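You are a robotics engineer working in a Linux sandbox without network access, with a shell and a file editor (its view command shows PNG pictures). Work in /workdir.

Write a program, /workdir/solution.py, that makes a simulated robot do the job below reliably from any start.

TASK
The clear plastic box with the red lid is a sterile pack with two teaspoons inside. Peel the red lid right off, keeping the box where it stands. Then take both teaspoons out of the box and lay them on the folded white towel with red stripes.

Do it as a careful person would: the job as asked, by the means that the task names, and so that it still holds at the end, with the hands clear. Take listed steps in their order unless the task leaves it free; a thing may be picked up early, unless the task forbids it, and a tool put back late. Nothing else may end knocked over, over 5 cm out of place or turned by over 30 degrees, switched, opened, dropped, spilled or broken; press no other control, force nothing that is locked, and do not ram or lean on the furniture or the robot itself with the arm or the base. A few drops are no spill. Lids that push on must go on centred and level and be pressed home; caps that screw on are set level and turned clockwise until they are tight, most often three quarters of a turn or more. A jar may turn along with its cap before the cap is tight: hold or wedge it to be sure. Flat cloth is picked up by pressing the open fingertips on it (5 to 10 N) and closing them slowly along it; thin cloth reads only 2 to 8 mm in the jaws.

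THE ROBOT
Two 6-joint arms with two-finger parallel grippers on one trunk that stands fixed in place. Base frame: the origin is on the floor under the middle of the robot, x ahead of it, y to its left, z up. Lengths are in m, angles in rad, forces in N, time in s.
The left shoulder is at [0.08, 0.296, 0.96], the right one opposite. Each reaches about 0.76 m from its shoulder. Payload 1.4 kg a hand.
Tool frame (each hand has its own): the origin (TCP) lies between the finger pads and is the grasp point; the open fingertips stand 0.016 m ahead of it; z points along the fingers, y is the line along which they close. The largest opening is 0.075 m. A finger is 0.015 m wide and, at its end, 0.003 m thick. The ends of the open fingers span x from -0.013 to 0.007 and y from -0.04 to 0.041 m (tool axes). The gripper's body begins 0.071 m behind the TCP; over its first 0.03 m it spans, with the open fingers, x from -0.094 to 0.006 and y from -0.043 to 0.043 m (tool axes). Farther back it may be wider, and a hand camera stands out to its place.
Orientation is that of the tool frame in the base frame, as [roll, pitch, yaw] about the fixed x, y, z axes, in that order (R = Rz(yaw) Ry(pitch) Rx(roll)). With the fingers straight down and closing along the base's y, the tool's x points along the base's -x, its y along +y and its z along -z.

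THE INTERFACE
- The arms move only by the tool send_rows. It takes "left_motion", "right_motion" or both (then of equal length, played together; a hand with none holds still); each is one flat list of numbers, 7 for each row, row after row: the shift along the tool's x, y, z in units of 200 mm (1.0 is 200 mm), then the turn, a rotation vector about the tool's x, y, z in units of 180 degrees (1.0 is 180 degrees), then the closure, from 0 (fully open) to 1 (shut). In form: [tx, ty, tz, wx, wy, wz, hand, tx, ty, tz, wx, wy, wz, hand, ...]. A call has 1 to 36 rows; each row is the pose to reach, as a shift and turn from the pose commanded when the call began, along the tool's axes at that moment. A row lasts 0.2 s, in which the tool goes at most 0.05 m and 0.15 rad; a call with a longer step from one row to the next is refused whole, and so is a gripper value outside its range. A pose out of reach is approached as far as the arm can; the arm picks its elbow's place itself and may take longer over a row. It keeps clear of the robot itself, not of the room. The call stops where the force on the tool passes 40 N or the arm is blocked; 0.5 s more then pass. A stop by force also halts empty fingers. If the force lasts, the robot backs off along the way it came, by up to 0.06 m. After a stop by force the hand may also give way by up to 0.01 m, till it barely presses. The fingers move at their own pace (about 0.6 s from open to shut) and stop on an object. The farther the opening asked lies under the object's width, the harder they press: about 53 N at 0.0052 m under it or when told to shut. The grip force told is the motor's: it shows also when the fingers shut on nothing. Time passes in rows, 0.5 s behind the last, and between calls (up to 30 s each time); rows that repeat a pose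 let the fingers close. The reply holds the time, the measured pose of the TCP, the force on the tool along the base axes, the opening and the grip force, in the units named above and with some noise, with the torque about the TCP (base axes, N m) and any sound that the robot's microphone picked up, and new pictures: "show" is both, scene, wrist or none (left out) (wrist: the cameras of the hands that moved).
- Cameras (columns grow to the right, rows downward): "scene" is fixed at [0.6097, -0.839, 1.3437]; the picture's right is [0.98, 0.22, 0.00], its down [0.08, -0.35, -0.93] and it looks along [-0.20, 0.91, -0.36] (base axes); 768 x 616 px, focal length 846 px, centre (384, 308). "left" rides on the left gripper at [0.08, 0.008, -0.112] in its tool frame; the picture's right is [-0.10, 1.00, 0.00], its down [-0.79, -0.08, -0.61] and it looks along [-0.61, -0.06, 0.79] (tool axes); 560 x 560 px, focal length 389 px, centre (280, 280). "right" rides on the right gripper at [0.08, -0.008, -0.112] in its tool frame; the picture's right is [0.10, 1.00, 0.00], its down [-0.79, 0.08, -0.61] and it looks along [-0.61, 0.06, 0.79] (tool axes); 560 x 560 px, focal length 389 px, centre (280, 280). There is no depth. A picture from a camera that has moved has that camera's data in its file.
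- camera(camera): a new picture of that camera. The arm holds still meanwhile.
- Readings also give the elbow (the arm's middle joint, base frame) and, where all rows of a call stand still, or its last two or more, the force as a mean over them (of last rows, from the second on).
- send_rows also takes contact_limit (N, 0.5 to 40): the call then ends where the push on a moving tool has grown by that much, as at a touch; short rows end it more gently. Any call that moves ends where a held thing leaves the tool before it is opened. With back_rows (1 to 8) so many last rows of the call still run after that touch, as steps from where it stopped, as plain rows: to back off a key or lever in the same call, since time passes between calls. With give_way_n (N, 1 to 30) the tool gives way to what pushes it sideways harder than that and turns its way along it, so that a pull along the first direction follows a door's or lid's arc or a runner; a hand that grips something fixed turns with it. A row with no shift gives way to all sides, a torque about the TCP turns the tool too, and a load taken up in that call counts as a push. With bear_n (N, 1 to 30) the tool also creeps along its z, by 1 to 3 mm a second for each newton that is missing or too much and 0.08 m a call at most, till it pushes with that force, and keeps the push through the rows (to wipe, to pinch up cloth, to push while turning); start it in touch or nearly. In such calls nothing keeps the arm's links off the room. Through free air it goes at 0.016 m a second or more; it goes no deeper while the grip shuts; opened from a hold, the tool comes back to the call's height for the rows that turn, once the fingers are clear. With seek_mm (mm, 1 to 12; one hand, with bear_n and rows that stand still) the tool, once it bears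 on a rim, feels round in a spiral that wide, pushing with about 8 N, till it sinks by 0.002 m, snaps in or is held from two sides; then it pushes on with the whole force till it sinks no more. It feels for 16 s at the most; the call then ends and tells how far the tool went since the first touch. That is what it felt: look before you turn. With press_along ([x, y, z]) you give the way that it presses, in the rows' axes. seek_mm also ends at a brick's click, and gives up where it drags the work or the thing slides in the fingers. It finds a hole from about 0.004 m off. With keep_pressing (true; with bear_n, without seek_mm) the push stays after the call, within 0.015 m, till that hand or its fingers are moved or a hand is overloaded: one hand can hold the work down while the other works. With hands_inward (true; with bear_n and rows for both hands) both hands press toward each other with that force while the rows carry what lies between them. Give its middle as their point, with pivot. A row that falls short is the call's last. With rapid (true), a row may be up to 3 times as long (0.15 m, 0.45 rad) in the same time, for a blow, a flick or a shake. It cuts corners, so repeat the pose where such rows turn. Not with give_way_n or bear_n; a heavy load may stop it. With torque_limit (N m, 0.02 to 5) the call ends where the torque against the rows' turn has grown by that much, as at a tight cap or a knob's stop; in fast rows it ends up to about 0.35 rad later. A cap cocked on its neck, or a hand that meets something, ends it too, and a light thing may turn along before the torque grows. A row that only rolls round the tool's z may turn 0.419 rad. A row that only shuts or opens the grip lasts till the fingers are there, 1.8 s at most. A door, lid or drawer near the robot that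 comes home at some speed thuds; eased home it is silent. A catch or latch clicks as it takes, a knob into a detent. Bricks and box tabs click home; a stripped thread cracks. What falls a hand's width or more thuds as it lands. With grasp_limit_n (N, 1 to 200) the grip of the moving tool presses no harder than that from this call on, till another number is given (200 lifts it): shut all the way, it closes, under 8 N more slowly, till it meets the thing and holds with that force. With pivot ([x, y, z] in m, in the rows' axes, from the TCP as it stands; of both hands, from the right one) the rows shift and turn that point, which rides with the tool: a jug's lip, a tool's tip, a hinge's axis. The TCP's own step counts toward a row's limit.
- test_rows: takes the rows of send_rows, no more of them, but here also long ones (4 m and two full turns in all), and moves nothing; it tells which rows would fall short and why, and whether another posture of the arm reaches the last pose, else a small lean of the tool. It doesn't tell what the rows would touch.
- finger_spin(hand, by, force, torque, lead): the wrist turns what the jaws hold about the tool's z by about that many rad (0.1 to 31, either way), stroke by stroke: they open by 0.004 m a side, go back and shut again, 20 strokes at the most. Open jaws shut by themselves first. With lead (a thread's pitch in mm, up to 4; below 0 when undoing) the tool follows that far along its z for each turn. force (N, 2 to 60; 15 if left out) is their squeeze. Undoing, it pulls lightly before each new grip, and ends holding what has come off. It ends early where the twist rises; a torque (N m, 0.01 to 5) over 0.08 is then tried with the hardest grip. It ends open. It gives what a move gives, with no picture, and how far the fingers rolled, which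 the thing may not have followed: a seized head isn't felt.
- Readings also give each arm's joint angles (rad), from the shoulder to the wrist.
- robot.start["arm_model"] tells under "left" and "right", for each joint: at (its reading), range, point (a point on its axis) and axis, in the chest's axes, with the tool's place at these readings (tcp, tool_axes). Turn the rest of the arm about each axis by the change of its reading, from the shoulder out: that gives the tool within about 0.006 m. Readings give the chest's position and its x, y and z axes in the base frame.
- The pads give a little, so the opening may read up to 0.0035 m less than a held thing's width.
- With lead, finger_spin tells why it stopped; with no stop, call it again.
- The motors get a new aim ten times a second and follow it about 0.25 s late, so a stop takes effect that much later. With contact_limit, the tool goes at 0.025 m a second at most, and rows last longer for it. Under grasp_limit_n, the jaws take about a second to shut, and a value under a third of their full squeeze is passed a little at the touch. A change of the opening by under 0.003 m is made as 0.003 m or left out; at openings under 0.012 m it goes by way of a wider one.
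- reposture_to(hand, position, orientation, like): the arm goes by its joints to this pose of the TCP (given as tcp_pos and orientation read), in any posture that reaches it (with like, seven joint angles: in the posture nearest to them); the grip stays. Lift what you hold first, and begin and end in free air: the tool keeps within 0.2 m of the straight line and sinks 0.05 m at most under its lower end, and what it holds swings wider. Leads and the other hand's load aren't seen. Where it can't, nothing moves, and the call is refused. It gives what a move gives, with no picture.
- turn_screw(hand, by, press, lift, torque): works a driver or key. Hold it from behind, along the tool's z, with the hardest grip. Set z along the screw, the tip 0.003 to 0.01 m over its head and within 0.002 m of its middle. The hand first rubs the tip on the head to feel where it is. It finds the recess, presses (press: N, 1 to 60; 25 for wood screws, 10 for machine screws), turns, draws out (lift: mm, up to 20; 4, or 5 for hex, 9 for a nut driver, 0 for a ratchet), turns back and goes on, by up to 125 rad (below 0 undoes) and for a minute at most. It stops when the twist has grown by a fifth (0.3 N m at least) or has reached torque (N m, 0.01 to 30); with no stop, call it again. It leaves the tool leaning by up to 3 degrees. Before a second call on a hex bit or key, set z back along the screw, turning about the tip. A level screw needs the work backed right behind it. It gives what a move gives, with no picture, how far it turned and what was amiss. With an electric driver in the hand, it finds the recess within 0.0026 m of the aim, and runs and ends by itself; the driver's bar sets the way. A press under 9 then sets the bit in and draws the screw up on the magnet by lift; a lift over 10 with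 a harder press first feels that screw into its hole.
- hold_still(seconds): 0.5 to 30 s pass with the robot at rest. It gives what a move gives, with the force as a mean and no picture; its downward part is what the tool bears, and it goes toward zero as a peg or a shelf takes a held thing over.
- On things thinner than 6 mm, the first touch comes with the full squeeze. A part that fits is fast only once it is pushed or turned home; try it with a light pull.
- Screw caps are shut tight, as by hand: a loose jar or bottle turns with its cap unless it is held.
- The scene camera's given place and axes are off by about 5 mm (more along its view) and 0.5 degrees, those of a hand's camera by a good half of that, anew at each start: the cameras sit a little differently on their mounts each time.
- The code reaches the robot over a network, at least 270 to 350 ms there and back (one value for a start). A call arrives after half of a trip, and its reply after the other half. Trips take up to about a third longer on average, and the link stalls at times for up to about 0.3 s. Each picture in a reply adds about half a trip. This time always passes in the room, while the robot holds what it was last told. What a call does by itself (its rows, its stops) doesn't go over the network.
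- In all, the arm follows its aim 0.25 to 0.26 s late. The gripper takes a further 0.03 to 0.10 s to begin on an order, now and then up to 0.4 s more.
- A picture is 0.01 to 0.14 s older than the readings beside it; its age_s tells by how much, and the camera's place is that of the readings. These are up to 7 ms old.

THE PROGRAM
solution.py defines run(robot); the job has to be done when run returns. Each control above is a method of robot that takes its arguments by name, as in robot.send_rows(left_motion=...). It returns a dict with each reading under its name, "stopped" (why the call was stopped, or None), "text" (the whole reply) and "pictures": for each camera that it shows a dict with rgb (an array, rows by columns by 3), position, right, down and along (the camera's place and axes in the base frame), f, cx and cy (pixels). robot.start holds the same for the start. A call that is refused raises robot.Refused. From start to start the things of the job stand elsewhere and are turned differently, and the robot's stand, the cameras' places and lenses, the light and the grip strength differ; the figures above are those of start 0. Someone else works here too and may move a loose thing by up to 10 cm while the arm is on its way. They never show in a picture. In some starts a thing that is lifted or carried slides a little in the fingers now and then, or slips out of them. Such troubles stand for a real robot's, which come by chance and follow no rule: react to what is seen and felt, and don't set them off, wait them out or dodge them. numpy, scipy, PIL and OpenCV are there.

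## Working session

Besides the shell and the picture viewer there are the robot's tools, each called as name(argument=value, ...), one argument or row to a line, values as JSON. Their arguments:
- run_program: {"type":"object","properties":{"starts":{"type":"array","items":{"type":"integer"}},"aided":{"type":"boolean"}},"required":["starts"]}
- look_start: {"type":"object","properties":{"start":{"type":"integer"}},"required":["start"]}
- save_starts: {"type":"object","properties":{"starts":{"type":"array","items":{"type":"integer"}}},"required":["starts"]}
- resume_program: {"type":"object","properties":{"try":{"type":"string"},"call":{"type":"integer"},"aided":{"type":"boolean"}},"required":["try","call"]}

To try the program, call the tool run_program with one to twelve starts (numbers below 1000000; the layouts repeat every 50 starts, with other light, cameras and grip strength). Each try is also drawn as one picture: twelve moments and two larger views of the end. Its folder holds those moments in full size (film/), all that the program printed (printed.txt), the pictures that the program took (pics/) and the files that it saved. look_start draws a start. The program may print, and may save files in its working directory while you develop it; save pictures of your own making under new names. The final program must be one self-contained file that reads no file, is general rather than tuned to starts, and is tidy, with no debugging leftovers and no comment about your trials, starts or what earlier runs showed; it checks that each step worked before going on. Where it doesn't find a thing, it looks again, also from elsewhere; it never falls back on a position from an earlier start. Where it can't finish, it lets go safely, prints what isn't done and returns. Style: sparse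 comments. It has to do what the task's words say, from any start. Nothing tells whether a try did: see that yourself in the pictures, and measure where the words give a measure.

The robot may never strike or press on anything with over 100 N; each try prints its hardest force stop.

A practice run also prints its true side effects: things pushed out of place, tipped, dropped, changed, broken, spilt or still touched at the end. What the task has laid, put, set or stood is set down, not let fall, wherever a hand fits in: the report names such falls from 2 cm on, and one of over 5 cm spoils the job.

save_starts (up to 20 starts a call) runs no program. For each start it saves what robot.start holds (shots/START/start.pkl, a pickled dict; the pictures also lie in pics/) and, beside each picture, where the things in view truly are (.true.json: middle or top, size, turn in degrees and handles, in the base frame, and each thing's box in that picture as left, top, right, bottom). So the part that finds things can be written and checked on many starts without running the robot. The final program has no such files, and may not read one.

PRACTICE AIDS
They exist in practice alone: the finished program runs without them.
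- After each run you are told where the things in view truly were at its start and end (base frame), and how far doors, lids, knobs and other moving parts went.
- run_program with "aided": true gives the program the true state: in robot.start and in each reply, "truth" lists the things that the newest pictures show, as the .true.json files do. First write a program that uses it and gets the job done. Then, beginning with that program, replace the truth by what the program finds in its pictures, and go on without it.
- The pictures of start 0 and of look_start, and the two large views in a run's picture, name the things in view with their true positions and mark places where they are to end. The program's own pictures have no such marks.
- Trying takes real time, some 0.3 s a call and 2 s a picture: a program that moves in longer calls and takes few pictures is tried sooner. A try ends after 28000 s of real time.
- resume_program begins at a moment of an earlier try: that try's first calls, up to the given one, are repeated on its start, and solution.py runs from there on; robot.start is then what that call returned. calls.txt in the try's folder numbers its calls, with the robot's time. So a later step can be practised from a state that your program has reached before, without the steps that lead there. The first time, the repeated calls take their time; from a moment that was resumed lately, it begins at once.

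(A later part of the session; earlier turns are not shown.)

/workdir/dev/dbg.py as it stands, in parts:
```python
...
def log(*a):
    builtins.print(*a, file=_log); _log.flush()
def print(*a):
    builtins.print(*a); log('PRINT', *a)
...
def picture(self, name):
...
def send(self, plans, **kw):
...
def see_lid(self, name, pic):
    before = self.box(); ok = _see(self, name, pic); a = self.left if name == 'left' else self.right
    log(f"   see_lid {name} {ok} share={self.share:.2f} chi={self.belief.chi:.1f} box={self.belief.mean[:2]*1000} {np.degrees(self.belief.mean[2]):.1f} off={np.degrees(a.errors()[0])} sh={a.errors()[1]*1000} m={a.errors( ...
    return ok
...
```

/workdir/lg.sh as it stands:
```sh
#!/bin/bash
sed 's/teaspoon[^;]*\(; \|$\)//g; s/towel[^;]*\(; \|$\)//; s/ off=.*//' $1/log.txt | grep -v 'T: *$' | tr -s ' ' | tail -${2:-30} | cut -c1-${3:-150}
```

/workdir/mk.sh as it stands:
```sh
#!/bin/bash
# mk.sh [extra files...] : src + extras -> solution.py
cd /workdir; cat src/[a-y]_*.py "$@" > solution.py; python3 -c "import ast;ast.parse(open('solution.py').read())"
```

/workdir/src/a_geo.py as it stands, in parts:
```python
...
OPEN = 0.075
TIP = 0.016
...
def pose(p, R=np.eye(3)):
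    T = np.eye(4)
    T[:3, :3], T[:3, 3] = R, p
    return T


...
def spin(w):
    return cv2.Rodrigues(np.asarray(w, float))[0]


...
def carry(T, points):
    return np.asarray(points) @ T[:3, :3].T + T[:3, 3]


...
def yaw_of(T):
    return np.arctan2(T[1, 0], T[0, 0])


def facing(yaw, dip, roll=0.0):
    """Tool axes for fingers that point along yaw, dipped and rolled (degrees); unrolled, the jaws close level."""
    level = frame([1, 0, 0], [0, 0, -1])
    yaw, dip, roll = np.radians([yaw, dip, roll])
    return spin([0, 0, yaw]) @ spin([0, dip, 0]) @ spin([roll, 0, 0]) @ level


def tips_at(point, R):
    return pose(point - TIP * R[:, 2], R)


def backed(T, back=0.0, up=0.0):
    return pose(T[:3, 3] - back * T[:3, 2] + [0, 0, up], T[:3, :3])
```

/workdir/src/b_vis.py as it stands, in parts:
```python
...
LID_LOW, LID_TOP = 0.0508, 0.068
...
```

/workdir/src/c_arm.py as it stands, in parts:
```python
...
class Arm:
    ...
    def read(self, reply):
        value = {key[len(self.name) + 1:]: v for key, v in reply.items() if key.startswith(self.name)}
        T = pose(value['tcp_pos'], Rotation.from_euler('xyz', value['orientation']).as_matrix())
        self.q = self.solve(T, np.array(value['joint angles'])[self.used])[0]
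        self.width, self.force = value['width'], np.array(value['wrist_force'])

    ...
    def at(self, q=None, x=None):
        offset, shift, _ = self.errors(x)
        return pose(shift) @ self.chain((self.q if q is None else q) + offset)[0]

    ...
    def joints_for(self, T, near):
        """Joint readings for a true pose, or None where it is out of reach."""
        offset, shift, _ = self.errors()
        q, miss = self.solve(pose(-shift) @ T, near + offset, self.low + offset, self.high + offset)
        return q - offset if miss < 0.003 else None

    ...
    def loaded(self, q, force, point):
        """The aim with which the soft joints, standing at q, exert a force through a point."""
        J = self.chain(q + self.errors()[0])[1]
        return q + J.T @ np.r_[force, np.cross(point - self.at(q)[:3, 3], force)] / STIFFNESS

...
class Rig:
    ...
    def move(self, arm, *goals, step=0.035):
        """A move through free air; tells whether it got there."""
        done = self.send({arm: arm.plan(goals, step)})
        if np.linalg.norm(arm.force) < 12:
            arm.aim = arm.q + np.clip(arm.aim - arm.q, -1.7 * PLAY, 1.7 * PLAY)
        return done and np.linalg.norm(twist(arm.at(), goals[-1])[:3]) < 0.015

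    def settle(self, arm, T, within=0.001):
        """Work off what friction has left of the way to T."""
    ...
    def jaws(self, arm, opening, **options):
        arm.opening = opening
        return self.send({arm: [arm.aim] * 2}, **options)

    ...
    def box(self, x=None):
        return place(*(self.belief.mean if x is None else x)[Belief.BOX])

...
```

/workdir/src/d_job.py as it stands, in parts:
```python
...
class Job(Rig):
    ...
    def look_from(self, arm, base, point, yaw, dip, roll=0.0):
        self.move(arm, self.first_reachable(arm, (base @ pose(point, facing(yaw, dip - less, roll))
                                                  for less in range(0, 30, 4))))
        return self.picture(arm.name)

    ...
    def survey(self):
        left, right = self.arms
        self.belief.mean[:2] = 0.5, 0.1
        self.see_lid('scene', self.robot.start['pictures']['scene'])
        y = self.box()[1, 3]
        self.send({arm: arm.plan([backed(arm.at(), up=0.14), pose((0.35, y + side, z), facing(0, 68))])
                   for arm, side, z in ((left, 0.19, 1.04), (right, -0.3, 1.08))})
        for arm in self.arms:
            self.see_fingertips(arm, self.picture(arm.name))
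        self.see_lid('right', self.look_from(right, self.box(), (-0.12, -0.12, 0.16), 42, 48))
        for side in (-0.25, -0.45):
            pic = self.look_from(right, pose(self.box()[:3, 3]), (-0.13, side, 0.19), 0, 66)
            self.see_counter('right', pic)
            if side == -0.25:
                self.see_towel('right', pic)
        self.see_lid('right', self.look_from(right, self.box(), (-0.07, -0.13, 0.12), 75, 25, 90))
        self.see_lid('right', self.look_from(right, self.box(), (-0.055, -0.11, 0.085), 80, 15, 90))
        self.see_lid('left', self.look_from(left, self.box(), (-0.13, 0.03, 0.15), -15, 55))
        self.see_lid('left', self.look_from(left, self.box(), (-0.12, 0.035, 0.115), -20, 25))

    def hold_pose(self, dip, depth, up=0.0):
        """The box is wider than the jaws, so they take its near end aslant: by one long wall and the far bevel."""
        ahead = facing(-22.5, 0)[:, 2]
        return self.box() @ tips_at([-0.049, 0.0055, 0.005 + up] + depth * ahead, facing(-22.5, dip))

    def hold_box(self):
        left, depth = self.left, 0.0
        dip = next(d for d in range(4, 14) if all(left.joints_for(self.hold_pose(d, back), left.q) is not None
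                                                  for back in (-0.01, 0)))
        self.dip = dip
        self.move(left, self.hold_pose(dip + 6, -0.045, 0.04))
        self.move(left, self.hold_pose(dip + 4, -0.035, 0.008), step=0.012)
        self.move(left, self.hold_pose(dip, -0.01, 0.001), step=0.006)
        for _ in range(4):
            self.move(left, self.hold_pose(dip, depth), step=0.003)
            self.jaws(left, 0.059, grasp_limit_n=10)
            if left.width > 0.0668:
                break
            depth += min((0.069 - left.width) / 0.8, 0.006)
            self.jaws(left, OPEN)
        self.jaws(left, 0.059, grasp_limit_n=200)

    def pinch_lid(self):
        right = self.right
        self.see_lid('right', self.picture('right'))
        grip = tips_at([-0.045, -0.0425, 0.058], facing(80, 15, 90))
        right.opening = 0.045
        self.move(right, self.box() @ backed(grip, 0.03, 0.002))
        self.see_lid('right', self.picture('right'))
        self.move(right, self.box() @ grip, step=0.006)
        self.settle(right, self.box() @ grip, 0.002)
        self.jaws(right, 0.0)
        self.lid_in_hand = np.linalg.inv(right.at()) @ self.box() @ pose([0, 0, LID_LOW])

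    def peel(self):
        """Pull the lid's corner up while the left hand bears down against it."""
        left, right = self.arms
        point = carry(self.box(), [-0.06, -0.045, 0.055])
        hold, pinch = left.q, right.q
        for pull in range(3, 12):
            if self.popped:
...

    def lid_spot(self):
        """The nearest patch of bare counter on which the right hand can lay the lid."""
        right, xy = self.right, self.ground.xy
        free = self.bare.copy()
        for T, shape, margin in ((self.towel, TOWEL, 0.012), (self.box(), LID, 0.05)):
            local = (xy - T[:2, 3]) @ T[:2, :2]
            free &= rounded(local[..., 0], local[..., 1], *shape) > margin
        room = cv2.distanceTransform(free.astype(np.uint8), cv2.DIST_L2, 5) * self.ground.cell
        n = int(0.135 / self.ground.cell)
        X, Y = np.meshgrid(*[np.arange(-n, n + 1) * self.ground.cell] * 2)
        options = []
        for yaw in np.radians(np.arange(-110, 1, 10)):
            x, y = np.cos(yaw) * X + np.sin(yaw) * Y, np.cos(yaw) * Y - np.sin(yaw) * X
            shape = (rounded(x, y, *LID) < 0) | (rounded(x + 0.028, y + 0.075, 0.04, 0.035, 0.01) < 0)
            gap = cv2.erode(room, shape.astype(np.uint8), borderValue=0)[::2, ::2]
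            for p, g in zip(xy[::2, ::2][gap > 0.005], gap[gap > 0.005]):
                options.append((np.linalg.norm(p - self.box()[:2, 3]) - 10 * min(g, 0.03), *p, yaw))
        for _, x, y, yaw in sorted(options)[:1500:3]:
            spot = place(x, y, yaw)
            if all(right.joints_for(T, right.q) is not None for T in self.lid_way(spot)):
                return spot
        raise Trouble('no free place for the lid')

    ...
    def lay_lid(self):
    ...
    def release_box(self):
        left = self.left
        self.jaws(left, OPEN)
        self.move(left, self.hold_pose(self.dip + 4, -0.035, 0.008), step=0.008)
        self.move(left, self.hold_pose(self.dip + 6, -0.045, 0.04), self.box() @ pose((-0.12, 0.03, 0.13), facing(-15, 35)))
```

```bash
cd /workdir && cat dev/x5.py; echo ------; cat dev/x7.py; echo ------; cat dev/x8.py; echo -----; cat dev/ld.py
```

```text
def first_half(job):
    left, right = job.arms
    job.survey()
    log('towel', job.towel[:2, 3] * 1000, np.degrees(yaw_of(job.towel)), job.score)
    job.hold_box()
    w = left.width
    job.pinch_lid()
    job.peel()
    builtins.print('dip', job.dip, 'width', w, left.width, 'pull', job.pull)
    job.picture('right')
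    job.lay_lid()
    right.opening = OPEN
    job.move(right, backed(right.at(), up=0.05), pose((0.33, -0.38, 1.07), facing(30, 60)))
    job.picture('right')
    job.release_box()

def steepest(job, base, point, dip, lean=0.0):
    return job.first_reachable(job.left, (base @ tips_at(point, spin([np.radians(lean), 0, 0]) @ facing(0, d)) for d in range(dip, 10, -2)))

def spoon(job, y):
    left, right = job.arms
    B = job.box(); lean = 7 * np.sign(y)
    left.opening = OPEN
    job.look_from(left, B, (-0.06, 0, 0.15), 0, 62)
    left.opening = 0.018
    x = 0.012
    job.move(left, steepest(job, B, (x, y, 0.08), 53, lean))
    job.picture('left')
    job.move(left, steepest(job, B, (x, y, 0.035), 53, lean), step=0.012)
    job.picture('left')
    job.move(left, steepest(job, B, (x, y, 0.008), 53, lean), step=0.006)
    job.picture('left')
    job.jaws(left, 0.0, grasp_limit_n=20)
    log("w", left.width)
    job.move(left, steepest(job, B, (x, y, 0.03), 53, lean), step=0.006)
    job.move(left, steepest(job, B, (x, y, 0.085), 53, lean), step=0.015)
    job.picture('left')
    d = job.towel[:2, 3] - [0.06, 0.3]; yaw = np.arctan2(d[1], d[0])
    S = place(*job.towel[:2, 3], yaw); side = np.sign(y) * 0.02
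    job.move(left, steepest(job, S, (x - 0.05, side, 0.09), 53))
    job.see_towel('left', job.picture('left'))
    log('towel', job.towel[:2, 3] * 1000, np.degrees(yaw_of(job.towel)), job.score)
    S = place(*job.towel[:2, 3], yaw)
    job.move(left, steepest(job, S, (x, side, 0.05), 53), step=0.015)
    job.move(left, steepest(job, S, (x, side, 0.022), 53), step=0.005)
    job.jaws(left, 0.018, grasp_limit_n=200)
    job.move(left, steepest(job, S, (x - 0.01, side, 0.05), 53), step=0.01)
    job.move(left, steepest(job, S, (x - 0.06, 0, 0.12), 60))
    job.picture('left')
    job.picture('right')
    job.picture('scene')

def run(robot):
    job = Job(robot); left, right = job.arms
    first_half(job)
    spoon(job, -0.012)
    spoon(job, 0.012)
------


def hp(job, yaw, dip, depth, up=0.0, roll=0.0):
    ahead = facing(yaw, 0)[:, 2]
    return job.box() @ tips_at(np.array([-0.049, 0.0055, 0.005 + up]) + depth * ahead, facing(yaw, dip, roll))

def run(robot):
    job = restore(Job, robot, '025_start2', 19); left, right = job.arms
    job.move(left, hp(job, -20, job.dip, -0.01, 0.001), step=0.006)
    job.move(left, hp(job, -20, job.dip, -0.002), step=0.003)
    job.pinch_lid()
    job.jaws(left, 0.062, grasp_limit_n=6)
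    point = carry(job.box(), [-0.06, -0.028, 0.008]); q, ql = right.q, left.q
    for e, p, g in [(3, 0, 0), (7, 0, 0), (7, 0, 20)] + [(7, p, 0) for p in range(2, 9)]:
        if g:
            job.jaws(left, left.width - 0.007, grasp_limit_n=g); continue
        F = job.box()[:3, :3] @ np.array([-e, 0, p])
        plans = {right: list(np.linspace(right.aim, right.loaded(q, F, point), 3)[1:])}
        aim = left.loaded(ql, -F, point)
        if np.abs(aim - ql).max() < 0.18: plans[left] = list(np.linspace(left.aim, aim, 3)[1:])
        ok = job.send(plans)
        log('   e', e, p, (right.aim - right.q) * 100, job.reply['right_moment'], 'L', (left.aim - left.q) * 100)
        if job.popped or not ok: break
    job.picture('right')
    builtins.print('p', p, job.popped, left.width, right.width)
------


def run(robot):
    st = pickle.load(open('/workdir/runs/029_start2/state.pkl', 'rb'))
    job = restore(Job, robot, '029_start2', 37); left, right = job.arms
    hold, pinch = [a[0] for a in st['states'][30]['arms']]
    job.send({left: list(np.linspace(left.aim, hold, 4)[1:]), right: list(np.linspace(right.aim, pinch, 4)[1:])})
    job.jaws(left, left.opening, grasp_limit_n=6)
    job.picture('right')
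    T = right.at(); tips, R, axes = carry(T, [0, 0, TIP]), T[:3, :3], job.box()[:3, :3]
    for tilt, out, up in ((5, 0, 0.0), (10, 0, 0.0), (12, 0.001, 0.002), (12, 0.002, 0.004), (12, 0.003, 0.007), (12, 0.004, 0.01), (12, 0.005, 0.014), (12, 0.006, 0.02), (5, 0.008, 0.035)):
        log(tilt, out, up)
        job.move(right, tips_at(tips + axes @ [0, -out, up], spin(axes[:, 0] * np.radians(tilt)) @ R), step=0.004)
    job.picture('right')
-----
import pickle, json, glob, os, sys, time
from PIL import Image
for f in sorted(glob.glob('/workdir/src/[a-y]_*.py')): exec(compile(open(f).read(), f, 'exec'))
np.set_printoptions(precision=3, suppress=True, linewidth=170)
def load(f):
    p=json.load(open(f.replace('.png','.json'))); p['rgb']=np.array(Image.open(f).convert('RGB')); return p
def shot(st):
    s=pickle.load(open(f'/workdir/shots/{st}/start.pkl','rb')); tr=json.load(open(f'/workdir/shots/{st}/pics/000_scene.true.json'))['things']
    return s,tr
class Fake:
    def __init__(s,start): s.start=start
def sheet(ims,cols,out='/workdir/pics/m.png'):
    h=max(i.shape[0] for i in ims); w=max(i.shape[1] for i in ims); rows=(len(ims)+cols-1)//cols
    W=np.zeros((rows*h,cols*w,3),'u1')
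    for k,i in enumerate(ims):
        if i.ndim==2: i=np.dstack([i]*3)
        W[k//cols*h:k//cols*h+i.shape[0],k%cols*w:k%cols*w+i.shape[1]]=i
    Image.fromarray(W).save(out)
```

```bash
cd /workdir && ./lg.sh runs/029_start2 50 170; echo; ./lg.sh runs/030_start2 40 170
```

```text
#20 [29.0] run/move L tip=[-56.7 7.7 8. ] dip=3 lead=[ 0.4 -0.5 -0.9] F=[-0.8 1.1 2.5] w=75.0 g=0 
 T: box [0.5, 0.13, 0.93] y0 t0; lid [0.5, 0.13, 0.959] y0 t0
#21 [30.6] run/move L tip=[-48.5 4.9 7.8] dip=3 lead=[-0.4 1.1 -4.9] F=[-2. -0.2 2.2] w=75.0 g=0 
 see_lid right True share=0.85 chi=2.8 box=[497. 130.2] 0.5
#23 [32.3] pinch_lid/move R tip=[-50.3 -70.8 67.1] dip=15 lead=[2.2 2.4 0. ] F=[-3.5 -1.6 0.5] w=45.0 g=0 
 see_lid right True share=0.84 chi=1.7 box=[497.1 130.1] 0.6
#25 [34.9] pinch_lid/move R tip=[-43.5 -41.6 59.4] dip=15 lead=[ 0.4 1.8 -2.1] F=[-3.3 -3. 0.8] w=45.0 g=0 
#26 [36.0] pinch_lid/settle R tip=[-43.3 -41.3 61.1] dip=15 lead=[-3.5 -0.7 -0. ] F=[3.2 0.5 0.3] w=45.0 g=0 
#27 [37.2] pinch_lid/settle R tip=[-45.4 -43.8 56.5] dip=15 lead=[-2.7 -1.1 -5.9] F=[0. 0.5 0.3] w=45.0 g=0 
#28 [38.4] pinch_lid/settle R tip=[-44.7 -42. 58.1] dip=15 lead=[0.3 0.9 3.9] F=[-2. -1.7 -0.6] w=45.0 g=0 
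#29 [39.8] pinch_lid/jaws R tip=[-43.9 -41.3 60.2] dip=15 lead=[-0.6 0.3 1.9] F=[-0.9 -0.2 -0.1] w=16.4 g=51 
 T: box [0.5, 0.13, 0.931] y0 t1; lid [0.5, 0.131, 0.96] y0 t1
#30 [41.9] run/jaws L tip=[-48.5 3.5 8. ] dip=3 lead=[ 0.5 1.9 -0.6] F=[-1.7 1.1 -0.9] w=70.7 g=6 
#31 [43.1] run/run R tip=[-44.6 -40.6 60.5] dip=15 lead=[-17.9 2.9 -3.8] F=[ 2.9 -1.1 0.2] w=16.4 g=51 
#31 [43.1] run/run L tip=[-47.8 4.7 7.9] dip=3 lead=[5.7 4.7 7.7] F=[-3.9 1.5 -1.1] w=70.6 g=6 
 e 3 0 [ 1.4 -0. 1.2 3.2 -5.3 1.2] [0.06, -0.12, -0.04] L [-0.5 -0.8 -1. -0.5 2.6 -0.3]
#32 [44.4] run/run R tip=[-46.6 -39.4 61.1] dip=14 lead=[-40.5 4.8 -7.6] F=[ 4.2 -0.7 -0.9] w=16.4 g=51 
#32 [44.4] run/run L tip=[-47.2 5.5 8.2] dip=3 lead=[13. 12.1 17.6] F=[-7.4 1.6 -0.9] w=70.6 g=6 
 e 7 0 [ 3.1 0.2 2.1 8.6 -12.6 2. ] [0.23, -0.39, -0.21] L [-1.4 -0.9 -2.3 -2.9 6.1 -1. ]
#33 [45.6] run/jaws L tip=[-47.2 5.4 8.3] dip=3 lead=[13. 12.2 17.5] F=[-6.5 1.3 -2.7] w=70.1 g=18 
#34 [46.8] run/run R tip=[-46.6 -39.7 62.1] dip=14 lead=[-39.6 6.5 4.1] F=[ 4.4 -1. -0.2] w=16.4 g=51 
#34 [46.8] run/run L tip=[-47.5 5.1 7.6] dip=3 lead=[ 8.5 14.9 -0.4] F=[-7.5 2.8 5.2] w=70.1 g=18 
 T: lid [0.5, 0.13, 0.96] y-1 t1
 e 7 2 [ 3.2 -0.9 1.1 6.1 -14. 3. ] [0.18, -0.4, -0.23] L [-1.5 0.4 -1.4 1.4 6.3 -1.6]
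#35 [48.0] run/run R tip=[-46.4 -39.7 62.5] dip=14 lead=[-39.5 7.1 10.1] F=[ 5.6 -0.2 -0.4] w=16.4 g=52 
#35 [48.0] run/run L tip=[-47.5 5.2 7.2] dip=3 lead=[ 5.7 16.2 -9.3] F=[-8.2 1.2 2.3] w=70.1 g=17 
 T: box [0.5, 0.13, 0.931] y-1 t1
 e 7 3 [ 3.2 -1.4 0.8 4.7 -14.8 3.8] [0.11, -0.4, -0.17] L [-1.4 1. -1. 3.7 6.3 -1.9]
#36 [49.1] run/run R tip=[-46.2 -39.6 62.6] dip=14 lead=[-39.5 7.6 16.3] F=[ 4.4 -0.6 0.2] w=16.3 g=51 
#36 [49.1] run/run L tip=[-47.9 5. 6.7] dip=3 lead=[ 3. 17.9 -17.9] F=[-6.8 2.5 2.1] w=69.8 g=17 
 T: box [0.501, 0.13, 0.931] y-1 t1; lid [0.501, 0.13, 0.96] y-1 t1
 e 7 4 [ 3.2 -2.2 0.5 3.8 -15.3 3.9] [-0.03, -0.39, -0.26] L [-1.5 1.3 -0.7 6.5 6.3 -2.2]
#37 [50.9] run/run R tip=[-49.1 -38.1 72.4] dip=13 lead=[-36.8 6.8 13.3] F=[ 6.7 1.2 -3.5] w=15.9 g=52 
#37 [50.9] run/run L tip=[-47.9 5.3 6.5] dip=3 lead=[ -0.3 19.2 -26.7] F=[-6.6 1. 2.8] w=69.2 g=19 
 heard: pop
 T: box [0.5, 0.13, 0.934] y-2 t4; lid [0.498, 0.131, 0.968] y-2 t3
 e 7 5 [ 3.2 -2.5 0.9 3.8 -12.9 2.2] [-0.08, -0.22, -0.29] L [-1.6 1.9 -0.3 8.7 6.2 -2.1]

#38 [52.3] run/run L tip=[-48.2 3.7 7.7] dip=3 lead=[ 0.1 1.7 -0.4] F=[ 0.3 0. -0.4] w=68.8 g=17 
#38 [52.3] run/run R tip=[-43.4 -39.8 68.1] dip=14 lead=[-1.3 -1.2 -5.8] F=[-3.8 -2.7 0. ] w=15.9 g=51 
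 T: box [0.502, 0.129, 0.932] y-2 t2; lid [0.502, 0.13, 0.965] y-3 t5
#39 [53.5] run/jaws L tip=[-48.3 3.4 7.6] dip=3 lead=[ 0.2 2. -0.3] F=[ 0.3 0.2 -0.2] w=69.2 g=7 
5 0 0.0
#41 [55.1] run/move R tip=[-42.3 -40.7 68.1] dip=9 lead=[-2.1 -1.4 -5.7] F=[0.5 0.2 1.7] w=15.8 g=51 
 T: box [0.502, 0.13, 0.932] y-2 t2; lid [0.502, 0.131, 0.968] y-2 t1
10 0 0.0
#42 [56.3] run/move R tip=[-42.8 -39.3 68.3] dip=3 lead=[-3.7 -0.8 -5.7] F=[ 0.7 -0.4 2. ] w=15.8 g=51 
 T: box [0.503, 0.131, 0.932] y-2 t2; lid [0.503, 0.131, 0.973] y-2 t4
12 0.001 0.002
#43 [57.5] run/move R tip=[-42.3 -41.1 69.3] dip=2 lead=[-2.1 -2.1 -4.7] F=[-1.2 0.2 2.8] w=15.8 g=51 
 T: lid [0.502, 0.131, 0.974] y-2 t6
12 0.002 0.004
#44 [58.7] run/move R tip=[-42.1 -41.9 68.7] dip=2 lead=[-2.6 -2.4 4.2] F=[ 3.9 2.5 -2.7] w=15.8 g=52 
 T: lid [0.502, 0.13, 0.973] y-3 t6
12 0.003 0.007
#45 [60.1] run/move R tip=[-42. -42.3 69.2] dip=2 lead=[-2.7 -3. 7.2] F=[ 3.1 1.8 -2.6] w=15.8 g=51 
12 0.004 0.01
#46 [61.7] run/move R tip=[-41.6 -43.5 75.9] dip=2 lead=[-3.1 -2.8 3.2] F=[ 3.7 2.9 -2.6] w=15.7 g=52 
 T: lid [0.502, 0.129, 0.979] y-3 t5
12 0.005 0.014
#47 [63.1] run/move R tip=[-42.5 -44.3 80.8] dip=2 lead=[-2.3 -3. 2.3] F=[ 3.7 2.3 -2.3] w=15.7 g=51 
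 T: lid [0.502, 0.128, 0.985] y-3 t6
12 0.006 0.02
#48 [64.5] run/move R tip=[-44.7 -45.3 87.4] dip=2 lead=[ 2.6 -1.6 7.2] F=[-0.8 0.4 -2.2] w=15.7 g=51 
 T: lid [0.498, 0.128, 0.991] y-2 t5
5 0.008 0.035
#49 [66.5] run/move R tip=[-45.1 -48.1 102.5] dip=9 lead=[ 4.7 -0.6 7. ] F=[-0.6 -0.6 -2.8] w=15.7 g=51 
 T: lid [0.498, 0.125, 1.001] y-2 t2
 T: box [0.503, 0.131, 0.932] y-2 t2
```

```bash
cd /workdir && cp src/d_job.py dev/d_job_old.py && python3 - <<'EOF'
s=open('src/d_job.py').read()
a=s.index('    def hold_pose'); b=s.index('    def lid_spot')
new='''    def hold_pose(self, dip, depth, up=0.0):
        """The box is wider than the jaws, so they take its near end aslant: by one long wall and the far bevel."""
        ahead = facing(-20, 0)[:, 2]
        return self.box() @ tips_at([-0.049, 0.0055, 0.005 + up] + depth * ahead, facing(-20, dip))

    def reach_box(self):
        left = self.left
        self.dip = next((d for d in range(4, 20) if all(left.joints_for(self.hold_pose(d, back), left.q) is not None
                                                        for back in (-0.01, 0))), 20)
        self.move(left, self.hold_pose(self.dip + 6, -0.045, 0.04))
        self.move(left, self.hold_pose(self.dip + 4, -0.035, 0.008), step=0.012)
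        self.move(left, self.hold_pose(self.dip, -0.01, 0.001), step=0.006)
        self.move(left, self.hold_pose(self.dip, -0.002), step=0.003)

    def pinch_lid(self):
        right = self.right
        self.see_lid('right', self.picture('right'))
        grip = tips_at([-0.045, -0.0425, 0.058], facing(80, 15, 90))
        right.opening = 0.045
        self.move(right, self.box() @ backed(grip, 0.03, 0.002))
        self.see_lid('right', self.picture('right'))
        self.move(right, self.box() @ grip, step=0.006)
        self.settle(right, self.box() @ grip, 0.002)
        self.jaws(right, 0.0, grasp_limit_n=200)
        self.lid_in_hand = np.linalg.inv(right.at()) @ self.box() @ pose([0, 0, LID_LOW])
        return 0.012 < right.width < 0.021

    def hold_box(self):
        """Close gently: a hard grip alone would squeeze the box out of the jaws."""
        left, depth = self.left, -0.002
        for _ in range(4):
            self.jaws(left, 0.062, grasp_limit_n=6)
            if left.width > 0.0665:
                return True
            depth += min((0.0695 - left.width) / 0.8, 0.006)
            self.jaws(left, OPEN)
            self.move(left, self.hold_pose(self.dip, depth), step=0.003)
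        return False

    def pop_lid(self):
        """The right hand draws the box into the left one's jaws, which then can grip harder, and pulls the lid up."""
        left, right = self.arms
        axes, point = self.box()[:3, :3], carry(self.box(), [-0.06, -0.028, 0.008])
        hold, pinch, rest = left.q, right.q, {arm: arm.aim for arm in self.arms}

        def load(draw, pull):
            force = axes @ [-draw, 0, pull]
            aims = {right: right.loaded(pinch, force, point), left: left.loaded(hold, -force, point)}
            if np.abs(aims[left] - hold).max() > 0.18:
                del aims[left]
            return self.send({arm: list(np.linspace(arm.aim, aim, 3)[1:]) for arm, aim in aims.items()})

        if load(3, 0) and load(7, 0):
            self.jaws(left, left.width - 0.007, grasp_limit_n=20)
            for pull in range(2, 12):
                self.pull = pull
                if self.popped or left.width < left.opening + 0.002 or not load(7, pull):
                    break
        self.send({arm: list(np.linspace(arm.aim, aim, 4)[1:]) for arm, aim in rest.items()})
        self.jaws(left, left.opening, grasp_limit_n=6)
        return self.popped

    def free_lid(self):
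        """The lower fingertip lies under the box's rim: the lid's far side goes up first, then the lid slides out."""
        T, axes = self.right.at(), self.box()[:3, :3]
        way = [tips_at(carry(T, [0, 0, TIP]) + axes @ [0, -out, up], spin(axes[:, 0] * np.radians(tilt)) @ T[:3, :3])
               for tilt, out, up in ((5, 0, 0), (11, 0, 0), (12, 0.003, 0.007), (12, 0.006, 0.02), (4, 0.008, 0.035))]
        self.move(self.right, *way[:4], step=0.003)
        self.move(self.right, way[4], step=0.005)

'''
s=s[:a]+new+s[b:]
s=s.replace("backed(arm.at(), up=0.14)","backed(arm.at(), up=0.06), pose(arm.at()[:3, 3] + [0, 0, 0.13], facing(0, 74))")
open('src/d_job.py','w').write(s)
EOF
cat > dev/x9.py <<'EOF'


def first_half(job):
    left, right = job.arms
    job.survey()
    log('towel', job.towel[:2, 3] * 1000, np.degrees(yaw_of(job.towel)), job.score)
    job.reach_box()
    a = job.pinch_lid()
    b = job.hold_box()
    w = left.width
    c = job.pop_lid()
    builtins.print('dip', job.dip, a, b, c, 'width', w, left.width, right.width, 'pull', job.pull)
    if not c: return False
    job.free_lid()
    job.picture('right')
    job.lay_lid()
    right.opening = OPEN
    job.move(right, backed(right.at(), up=0.05), pose((0.33, -0.38, 1.07), facing(30, 60)))
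    job.picture('right')
    job.release_box()
    return True

def run(robot):
    job = Job(robot); left, right = job.arms
    if first_half(job):
        job.look_from(left, job.box(), (-0.075, 0, 0.15), 0, 62)
        job.look_from(left, job.box(), (-0.05, 0, 0.11), 0, 62)
        job.picture('scene')
EOF
./mk.sh dev/x9.py dev/dbg.py
```

```text
(no output)
```

run_program(
  starts=[1,2,4,6,10,11,12,0,7,8],
  aided=true,
)

```text
start 1: the program ran to its end; ended at 95 s after 57 calls; force stops 0; side effects: food box was pushed out of place; picture: runs/031_start1/film.png
truly, at the start (base frame, m): food box middle [0.55, 0.13, 0.93], turned 0.0 degrees; teaspoon middle [0.55, 0.142, 0.912], turned 1.0 degrees; folded tea towel middle [0.49, -0.191, 0.908], turned -176.0 degrees; teaspoon middle [0.55, 0.118, 0.911], turned 1.0 degrees; lid middle [0.55, 0.13, 0.959], turned 0.0 degrees; cutlery drawer middle [0.623, 0.406, 0.726], slid to 0.0 (shut 0.0, open 0.42); crockery cupboard door middle [0.427, -0.182, 0.475], turned to 0.0 degrees (shut 0.0, open 100.0)
truly, at the end (base frame, m): food box middle [0.694, -0.058, 0.93], turned -97.0 degrees; teaspoon middle [0.707, -0.059, 0.911], turned -97.0 degrees; folded tea towel middle [0.49, -0.191, 0.908], turned -176.0 degrees; teaspoon middle [0.682, -0.056, 0.911], turned -96.0 degrees; mug middle [0.73, 0.19, 0.947], turned 160.0 degrees; lid middle [0.694, -0.059, 0.965], turned -98.0 degrees; mug middle [0.72, 0.315, 0.947], turned -150.0 degrees; dish cloth middle [0.835, -0.035, 0.906], its own corners [[0.742, -0.178, 0.903], [0.748, -0.178, 0.909], [0.78, 0.122, 0.909], [0.777, 0.121, 0.903]], 52% lying open; cutlery drawer middle [0.623, 0.406, 0.726], slid to 0.0 (shut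 0.0, open 0.42)
truly, parts that move: cutlery drawer slides from 0 (shut) to 420 (open) mm: 0 at the start, 0 to 0 on the way, 0 at the end; crockery cupboard door turns from 0 (shut) to 100 (open) degrees: 0 at the start, 0 to 0 on the way, 0 at the end; kettle switch turns from 0 (shut) to 14 (open) degrees: 0 at the start, 0 to 0 on the way, 0 at the end
dip 4 True True True width 0.0676 0.0668 0.0164 pull 6

start 2: the program ran to its end; ended at 91 s after 59 calls; force stops 0; side effects: none; picture: runs/031_start2/film.png
truly, at the start (base frame, m): food box middle [0.5, 0.13, 0.93], turned 0.0 degrees; teaspoon middle [0.5, 0.142, 0.912], turned 1.0 degrees; folded tea towel middle [0.465, -0.166, 0.908], turned 66.0 degrees; teaspoon middle [0.5, 0.118, 0.911], turned 1.0 degrees; cutlery drawer middle [0.573, 0.406, 0.726], slid to 0.0 (shut 0.0, open 0.42); lid middle [0.5, 0.13, 0.959], turned 0.0 degrees; mug middle [0.68, 0.19, 0.947], turned 160.0 degrees
truly, at the end (base frame, m): food box middle [0.512, 0.114, 0.93], turned -9.0 degrees; teaspoon middle [0.514, 0.126, 0.911], turned -8.0 degrees; folded tea towel middle [0.462, -0.167, 0.908], turned 67.0 degrees; teaspoon middle [0.51, 0.101, 0.911], turned -7.0 degrees; mug middle [0.68, 0.19, 0.947], turned 160.0 degrees; lid middle [0.637, -0.061, 0.918], turned -97.0 degrees; mug middle [0.67, 0.315, 0.947], turned -150.0 degrees; dish cloth middle [0.785, -0.035, 0.906], its own corners [[0.692, -0.178, 0.903], [0.698, -0.178, 0.909], [0.73, 0.122, 0.909], [0.727, 0.121, 0.903]], 52% lying open; cutlery drawer middle [0.573, 0.406, 0.726], slid to 0.0 (shut 0.0, open 0.42)
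truly, parts that move: cutlery drawer slides from 0 (shut) to 420 (open) mm: 0 at the start, 0 to 0 on the way, 0 at the end; kettle switch turns from 0 (shut) to 14 (open) degrees: 0 at the start, 0 to 0 on the way, 0 at the end
dip 4 True True True width 0.0684 0.0663 0.0159 pull 7

start 4: the program ran to its end; ended at 100 s after 62 calls; force stops 0; side effects: none; picture: runs/031_start4/film.png
truly, at the start (base frame, m): food box middle [0.55, 0.13, 0.93], turned 0.0 degrees; teaspoon middle [0.55, 0.142, 0.912], turned 1.0 degrees; folded tea towel middle [0.514, -0.089, 0.908], turned 107.0 degrees; teaspoon middle [0.55, 0.118, 0.911], turned 1.0 degrees; lid middle [0.55, 0.13, 0.959], turned 0.0 degrees; cutlery drawer middle [0.623, 0.406, 0.726], slid to 0.0 (shut 0.0, open 0.42); turner middle [0.67, 0.233, 0.718], turned 0.0 degrees; cutlery tray middle [0.64, 0.49, 0.733], turned -90.0 degrees; wooden spoon middle [0.67, 0.295, 0.716], turned 0.0 degrees; mug middle [0.72, 0.315, 0.947], turned -150.0 degrees; spoon middle [0.607, 0.524, 0.721], turned 0.0 degrees; crockery cupboard door middle [0.427, -0.182, 0.475], turned to 0.0 degrees (shut 0.0, open 100.0)
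truly, at the end (base frame, m): food box middle [0.597, 0.045, 0.93], turned -14.0 degrees; teaspoon middle [0.598, 0.051, 0.911], turned -6.0 degrees; folded tea towel middle [0.513, -0.094, 0.908], turned 105.0 degrees; teaspoon middle [0.594, 0.034, 0.912], turned -13.0 degrees; mug middle [0.73, 0.19, 0.947], turned 160.0 degrees; lid middle [0.576, -0.296, 0.918], turned -77.0 degrees; mug middle [0.72, 0.315, 0.947], turned -150.0 degrees; dish cloth middle [0.835, -0.035, 0.906], its own corners [[0.742, -0.178, 0.903], [0.748, -0.178, 0.909], [0.78, 0.122, 0.909], [0.777, 0.121, 0.903]], 52% lying open; cutlery drawer middle [0.623, 0.406, 0.726], slid to 0.0 (shut 0.0, open 0.42)
truly, parts that move: cutlery drawer slides from 0 (shut) to 420 (open) mm: 0 at the start, 0 to 0 on the way, 0 at the end; crockery cupboard door turns from 0 (shut) to 100 (open) degrees: 0 at the start, 0 to 0 on the way, 0 at the end
dip 4 True True True width 0.0701 0.0671 0.016 pull 8

start 6: the program ran to its end; ended at 97 s after 60 calls; force stops 0; side effects: none; picture: runs/031_start6/film.png
truly, at the start (base frame, m): food box middle [0.55, 0.13, 0.93], turned 0.0 degrees; teaspoon middle [0.55, 0.142, 0.912], turned 1.0 degrees; folded tea towel middle [0.468, -0.109, 0.908], turned 111.0 degrees; teaspoon middle [0.55, 0.118, 0.911], turned 1.0 degrees; lid middle [0.55, 0.13, 0.959], turned 0.0 degrees; cutlery drawer middle [0.623, 0.406, 0.726], slid to 0.0 (shut 0.0, open 0.42); turner middle [0.67, 0.233, 0.718], turned 0.0 degrees; cutlery tray middle [0.64, 0.49, 0.733], turned -90.0 degrees; wooden spoon middle [0.67, 0.295, 0.716], turned 0.0 degrees; mug middle [0.72, 0.315, 0.947], turned -150.0 degrees; crockery cupboard door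 middle [0.427, -0.182, 0.475], turned to 0.0 degrees (shut 0.0, open 100.0)
truly, at the end (base frame, m): food box middle [0.556, 0.126, 0.93], turned 1.0 degrees; teaspoon middle [0.556, 0.138, 0.911], turned 1.0 degrees; folded tea towel middle [0.458, -0.11, 0.908], turned 111.0 degrees; teaspoon middle [0.556, 0.113, 0.911], turned 2.0 degrees; mug middle [0.73, 0.19, 0.947], turned 160.0 degrees; lid middle [0.678, -0.06, 0.918], turned -95.0 degrees; mug middle [0.72, 0.315, 0.947], turned -150.0 degrees; dish cloth middle [0.835, -0.035, 0.906], its own corners [[0.742, -0.178, 0.903], [0.748, -0.178, 0.909], [0.78, 0.122, 0.909], [0.777, 0.121, 0.903]], 52% lying open; cutlery drawer middle [0.623, 0.406, 0.726], slid to 0.0 (shut 0.0, open 0.42)
truly, parts that move: cutlery drawer slides from 0 (shut) to 420 (open) mm: 0 at the start, 0 to 0 on the way, 0 at the end; crockery cupboard door turns from 0 (shut) to 100 (open) degrees: 0 at the start, 0 to 0 on the way, 0 at the end; kettle switch turns from 0 (shut) to 14 (open) degrees: 0 at the start, 0 to 0 on the way, 0 at the end
dip 4 True True True width 0.0689 0.068 0.016 pull 8

start 10: the program ran to its end; ended at 96 s after 59 calls; force stops 0; side effects: none; picture: runs/031_start10/film.png
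truly, at the start (base frame, m): food box middle [0.55, 0.13, 0.93], turned 0.0 degrees; teaspoon middle [0.55, 0.142, 0.912], turned 1.0 degrees; folded tea towel middle [0.597, -0.061, 0.908], turned -2.0 degrees; teaspoon middle [0.55, 0.118, 0.911], turned 1.0 degrees; lid middle [0.55, 0.13, 0.959], turned 0.0 degrees; cutlery drawer middle [0.623, 0.406, 0.726], slid to 0.0 (shut 0.0, open 0.42); cutlery tray middle [0.64, 0.49, 0.733], turned -90.0 degrees; mug middle [0.72, 0.315, 0.947], turned -150.0 degrees; crockery cupboard door middle [0.427, -0.182, 0.475], turned to 0.0 degrees (shut 0.0, open 100.0)
truly, at the end (base frame, m): food box middle [0.552, 0.112, 0.93], turned -3.0 degrees; teaspoon middle [0.552, 0.124, 0.911], turned -2.0 degrees; folded tea towel middle [0.597, -0.061, 0.908], turned -2.0 degrees; teaspoon middle [0.551, 0.099, 0.911], turned -1.0 degrees; mug middle [0.73, 0.19, 0.947], turned 160.0 degrees; lid middle [0.563, -0.257, 0.918], turned -29.0 degrees; mug middle [0.72, 0.315, 0.947], turned -150.0 degrees; dish cloth middle [0.835, -0.035, 0.906], its own corners [[0.742, -0.178, 0.903], [0.748, -0.178, 0.909], [0.78, 0.122, 0.909], [0.777, 0.121, 0.903]], 52% lying open; cutlery drawer middle [0.623, 0.406, 0.726], slid to 0.0 (shut 0.0, open 0.42)
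truly, parts that move: cutlery drawer slides from 0 (shut) to 420 (open) mm: 0 at the start, 0 to 0 on the way, 0 at the end; crockery cupboard door turns from 0 (shut) to 100 (open) degrees: 0 at the start, 0 to 0 on the way, 0 at the end
dip 4 True True True width 0.0677 0.0668 0.0161 pull 7

start 11: the program ran to its end; ended at 75 s after 47 calls; force stops 0; side effects: food box is still touched; picture: runs/031_start11/film.png
truly, at the start (base frame, m): food box middle [0.5, 0.18, 0.93], turned 0.0 degrees; teaspoon middle [0.5, 0.192, 0.912], turned 1.0 degrees; folded tea towel middle [0.48, -0.174, 0.908], turned 65.0 degrees; teaspoon middle [0.5, 0.168, 0.911], turned 1.0 degrees; lid middle [0.5, 0.18, 0.959], turned 0.0 degrees; cutlery drawer middle [0.573, 0.456, 0.726], slid to 0.0 (shut 0.0, open 0.42); mug middle [0.67, 0.365, 0.947], turned -150.0 degrees; mug middle [0.68, 0.24, 0.947], turned 160.0 degrees
truly, at the end (base frame, m): food box middle [0.502, 0.179, 0.931], turned 0.0 degrees; teaspoon middle [0.502, 0.192, 0.912], turned 0.0 degrees; folded tea towel middle [0.48, -0.174, 0.908], turned 65.0 degrees; teaspoon middle [0.502, 0.167, 0.912], turned 1.0 degrees; lid middle [0.616, 0.022, 0.918], turned -8.0 degrees; dish cloth middle [0.785, 0.015, 0.906], its own corners [[0.692, -0.128, 0.903], [0.698, -0.128, 0.909], [0.73, 0.172, 0.909], [0.727, 0.171, 0.903]], 52% lying open; mug middle [0.68, 0.24, 0.947], turned 160.0 degrees; mug middle [0.67, 0.365, 0.947], turned -150.0 degrees; tea towel middle [0.785, -0.293, 0.903], its own corners [[0.616, -0.182, 0.901], [0.618, -0.187, 0.903], [0.625, -0.186, 0.904], [0.629, -0.186, 0.906]], 26% lying open; side plate middle [0.72, 0.535, 0.91], turned -90.0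 degrees
truly, parts that move: cutlery drawer slides from 0 (shut) to 420 (open) mm: 0 at the start, 0 to 0 on the way, 0 at the end
dip 5 True True True width 0.0678 0.0672 0.0158 pull 6
    ~~~~~~~~^^^^^^^^^^^^^^^^^^^^^^^^^^^^^^^^^^^^^^^^^^^^^^^^^^^^^^^^^^^^^^^^^^^^^^^^^^^^^^^
  File "solution.py", line 461, in move
    done = self.send({arm: arm.plan(goals, step)})
                           ~~~~~~~~^^^^^^^^^^^^^
  File "solution.py", line 402, in plan
    raise Trouble(f'a pose is out of reach of the {self.name} arm')
<run_path>.Trouble: a pose is out of reach of the right arm

start 12: the program ran to its end; ended at 89 s after 57 calls; force stops 0; side effects: none; picture: runs/031_start12/film.png
truly, at the start (base frame, m): food box middle [0.55, 0.13, 0.93], turned 0.0 degrees; teaspoon middle [0.55, 0.142, 0.912], turned 1.0 degrees; folded tea towel middle [0.518, -0.156, 0.908], turned 175.0 degrees; teaspoon middle [0.55, 0.118, 0.911], turned 1.0 degrees; lid middle [0.55, 0.13, 0.959], turned 0.0 degrees; cutlery drawer middle [0.623, 0.406, 0.726], slid to 0.0 (shut 0.0, open 0.42); mug middle [0.72, 0.315, 0.947], turned -150.0 degrees; crockery cupboard door middle [0.427, -0.182, 0.475], turned to 0.0 degrees (shut 0.0, open 100.0)
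truly, at the end (base frame, m): food box middle [0.552, 0.13, 0.93], turned 0.0 degrees; teaspoon middle [0.552, 0.142, 0.911], turned 1.0 degrees; folded tea towel middle [0.518, -0.156, 0.908], turned 175.0 degrees; teaspoon middle [0.552, 0.117, 0.911], turned 1.0 degrees; mug middle [0.73, 0.19, 0.947], turned 160.0 degrees; lid middle [0.586, -0.386, 0.918], turned -110.0 degrees; mug middle [0.72, 0.315, 0.947], turned -150.0 degrees; dish cloth middle [0.835, -0.035, 0.906], its own corners [[0.742, -0.178, 0.903], [0.748, -0.178, 0.909], [0.78, 0.122, 0.909], [0.777, 0.121, 0.903]], 52% lying open; cutlery drawer middle [0.623, 0.406, 0.726], slid to 0.0 (shut 0.0, open 0.42)
truly, parts that move: cutlery drawer slides from 0 (shut) to 420 (open) mm: 0 at the start, 0 to 0 on the way, 0 at the end; crockery cupboard door turns from 0 (shut) to 100 (open) degrees: 0 at the start, 0 to 0 on the way, 0 at the end
dip 4 True True True width 0.0692 0.0684 0.0159 pull 7

start 0: the program ran to its end; ended at 93 s after 57 calls; force stops 0; side effects: none; picture: runs/031_start0/film.png
truly, at the start (base frame, m): food box middle [0.5, 0.08, 0.93], turned 0.0 degrees; teaspoon middle [0.5, 0.092, 0.912], turned 1.0 degrees; folded tea towel middle [0.527, -0.12, 0.908], turned 149.0 degrees; teaspoon middle [0.5, 0.068, 0.911], turned 1.0 degrees; lid middle [0.5, 0.08, 0.959], turned 0.0 degrees; cutlery drawer middle [0.573, 0.356, 0.726], slid to 0.0 (shut 0.0, open 0.42); mug middle [0.67, 0.265, 0.947], turned -150.0 degrees; mug middle [0.68, 0.14, 0.947], turned 160.0 degrees; crockery cupboard door middle [0.377, -0.232, 0.475], turned to 0.0 degrees (shut 0.0, open 100.0)
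truly, at the end (base frame, m): food box middle [0.501, 0.079, 0.93], turned -1.0 degrees; teaspoon middle [0.501, 0.092, 0.911], turned 0.0 degrees; folded tea towel middle [0.527, -0.12, 0.908], turned 149.0 degrees; teaspoon middle [0.501, 0.067, 0.911], turned 0.0 degrees; lid middle [0.533, -0.364, 0.918], turned -100.0 degrees; mug middle [0.68, 0.14, 0.947], turned 160.0 degrees; mug middle [0.67, 0.265, 0.947], turned -150.0 degrees; dish cloth middle [0.785, -0.085, 0.906], its own corners [[0.692, -0.228, 0.903], [0.698, -0.228, 0.909], [0.73, 0.072, 0.909], [0.727, 0.071, 0.903]], 52% lying open; cutlery drawer middle [0.573, 0.356, 0.726], slid to 0.0 (shut 0.0, open 0.42)
truly, parts that move: cutlery drawer slides from 0 (shut) to 420 (open) mm: 0 at the start, 0 to 0 on the way, 0 at the end; crockery cupboard door turns from 0 (shut) to 100 (open) degrees: 0 at the start, 0 to 0 on the way, 0 at the end
dip 4 True True True width 0.0675 0.0672 0.0165 pull 7

start 7: the program ran to its end; ended at 78 s after 46 calls; force stops 0; side effects: food box tipped; food box was pushed out of place; picture: runs/031_start7/film.png
truly, at the start (base frame, m): food box middle [0.5, 0.08, 0.93], turned 0.0 degrees; teaspoon middle [0.5, 0.092, 0.912], turned 1.0 degrees; folded tea towel middle [0.444, -0.088, 0.908], turned 82.0 degrees; teaspoon middle [0.5, 0.068, 0.911], turned 1.0 degrees; lid middle [0.5, 0.08, 0.959], turned 0.0 degrees; cutlery drawer middle [0.573, 0.356, 0.726], slid to 0.0 (shut 0.0, open 0.42); mug middle [0.68, 0.14, 0.947], turned 160.0 degrees; crockery cupboard door middle [0.377, -0.232, 0.475], turned to 0.0 degrees (shut 0.0, open 100.0)
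truly, at the end (base frame, m): food box middle [0.506, -0.082, 0.957], turned -1.0 degrees; teaspoon middle [0.506, -0.065, 0.942], turned 0.0 degrees; folded tea towel middle [0.448, -0.089, 0.908], turned 79.0 degrees; teaspoon middle [0.505, -0.071, 0.942], turned 0.0 degrees; lid middle [0.511, -0.266, 0.918], turned -21.0 degrees; mug middle [0.68, 0.14, 0.947], turned 160.0 degrees; mug middle [0.67, 0.265, 0.947], turned -150.0 degrees; tea towel middle [0.785, -0.393, 0.903], its own corners [[0.616, -0.282, 0.901], [0.618, -0.287, 0.903], [0.625, -0.286, 0.904], [0.629, -0.286, 0.906]], 26% lying open; dish cloth middle [0.785, -0.085, 0.906], its own corners [[0.692, -0.228, 0.903], [0.698, -0.228, 0.909], [0.73, 0.072, 0.909], [0.727, 0.071, 0.903]], 52% lying open; side plate middle [0.72, 0.435, 0.91], turned -90.0 degrees
truly, parts that move: cutlery drawer slides from 0 (shut) to 420 (open) mm: 0 at the start, 0 to 0 on the way, 0 at the end; crockery cupboard door turns from 0 (shut) to 100 (open) degrees: 0 at the start, 0 to 0 on the way, 0 at the end
dip 4 True True True width 0.0697 0.0694 0.0167 pull 6
    ~~~~~~~~^^^^^^^^^^^^^^^^^^^^^^^^^^^^^^^^^^^^^^^^^^^^^^^^^^^^^^^^^^^^^^^^^^^^^^^^^^^^^^^
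  File "solution.py", line 461, in move
    done = self.send({arm: arm.plan(goals, step)})
                           ~~~~~~~~^^^^^^^^^^^^^
  File "solution.py", line 402, in plan
    raise Trouble(f'a pose is out of reach of the {self.name} arm')
<run_path>.Trouble: a pose is out of reach of the right arm

start 8: the program ran to its end; ended at 91 s after 57 calls; force stops 0; side effects: spare towel was pushed out of place; food box was pushed out of place; picture: runs/031_start8/film.png
truly, at the start (base frame, m): food box middle [0.5, 0.13, 0.93], turned 0.0 degrees; teaspoon middle [0.5, 0.142, 0.912], turned 1.0 degrees; folded tea towel middle [0.454, -0.058, 0.908], turned -78.0 degrees; teaspoon middle [0.5, 0.118, 0.911], turned 1.0 degrees; lid middle [0.5, 0.13, 0.959], turned 0.0 degrees; cutlery drawer middle [0.573, 0.406, 0.726], slid to 0.0 (shut 0.0, open 0.42)
truly, at the end (base frame, m): food box middle [0.508, -0.247, 0.93], turned -22.0 degrees; teaspoon middle [0.513, -0.235, 0.911], turned -21.0 degrees; folded tea towel middle [0.355, -0.267, 0.887], turned -161.0 degrees; teaspoon middle [0.503, -0.258, 0.911], turned -21.0 degrees; lid middle [0.508, -0.247, 0.961], turned -22.0 degrees; mug middle [0.68, 0.19, 0.947], turned 160.0 degrees; mug middle [0.67, 0.315, 0.947], turned -150.0 degrees; dish cloth middle [0.785, -0.035, 0.906], its own corners [[0.692, -0.178, 0.903], [0.698, -0.178, 0.909], [0.73, 0.122, 0.909], [0.727, 0.121, 0.903]], 52% lying open; cutlery drawer middle [0.573, 0.406, 0.726], slid to 0.0 (shut 0.0, open 0.42)
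truly, parts that move: cutlery drawer slides from 0 (shut) to 420 (open) mm: 0 at the start, 0 to 0 on the way, 0 at the end
dip 4 True True True width 0.0676 0.0668 0.016 pull 7
```

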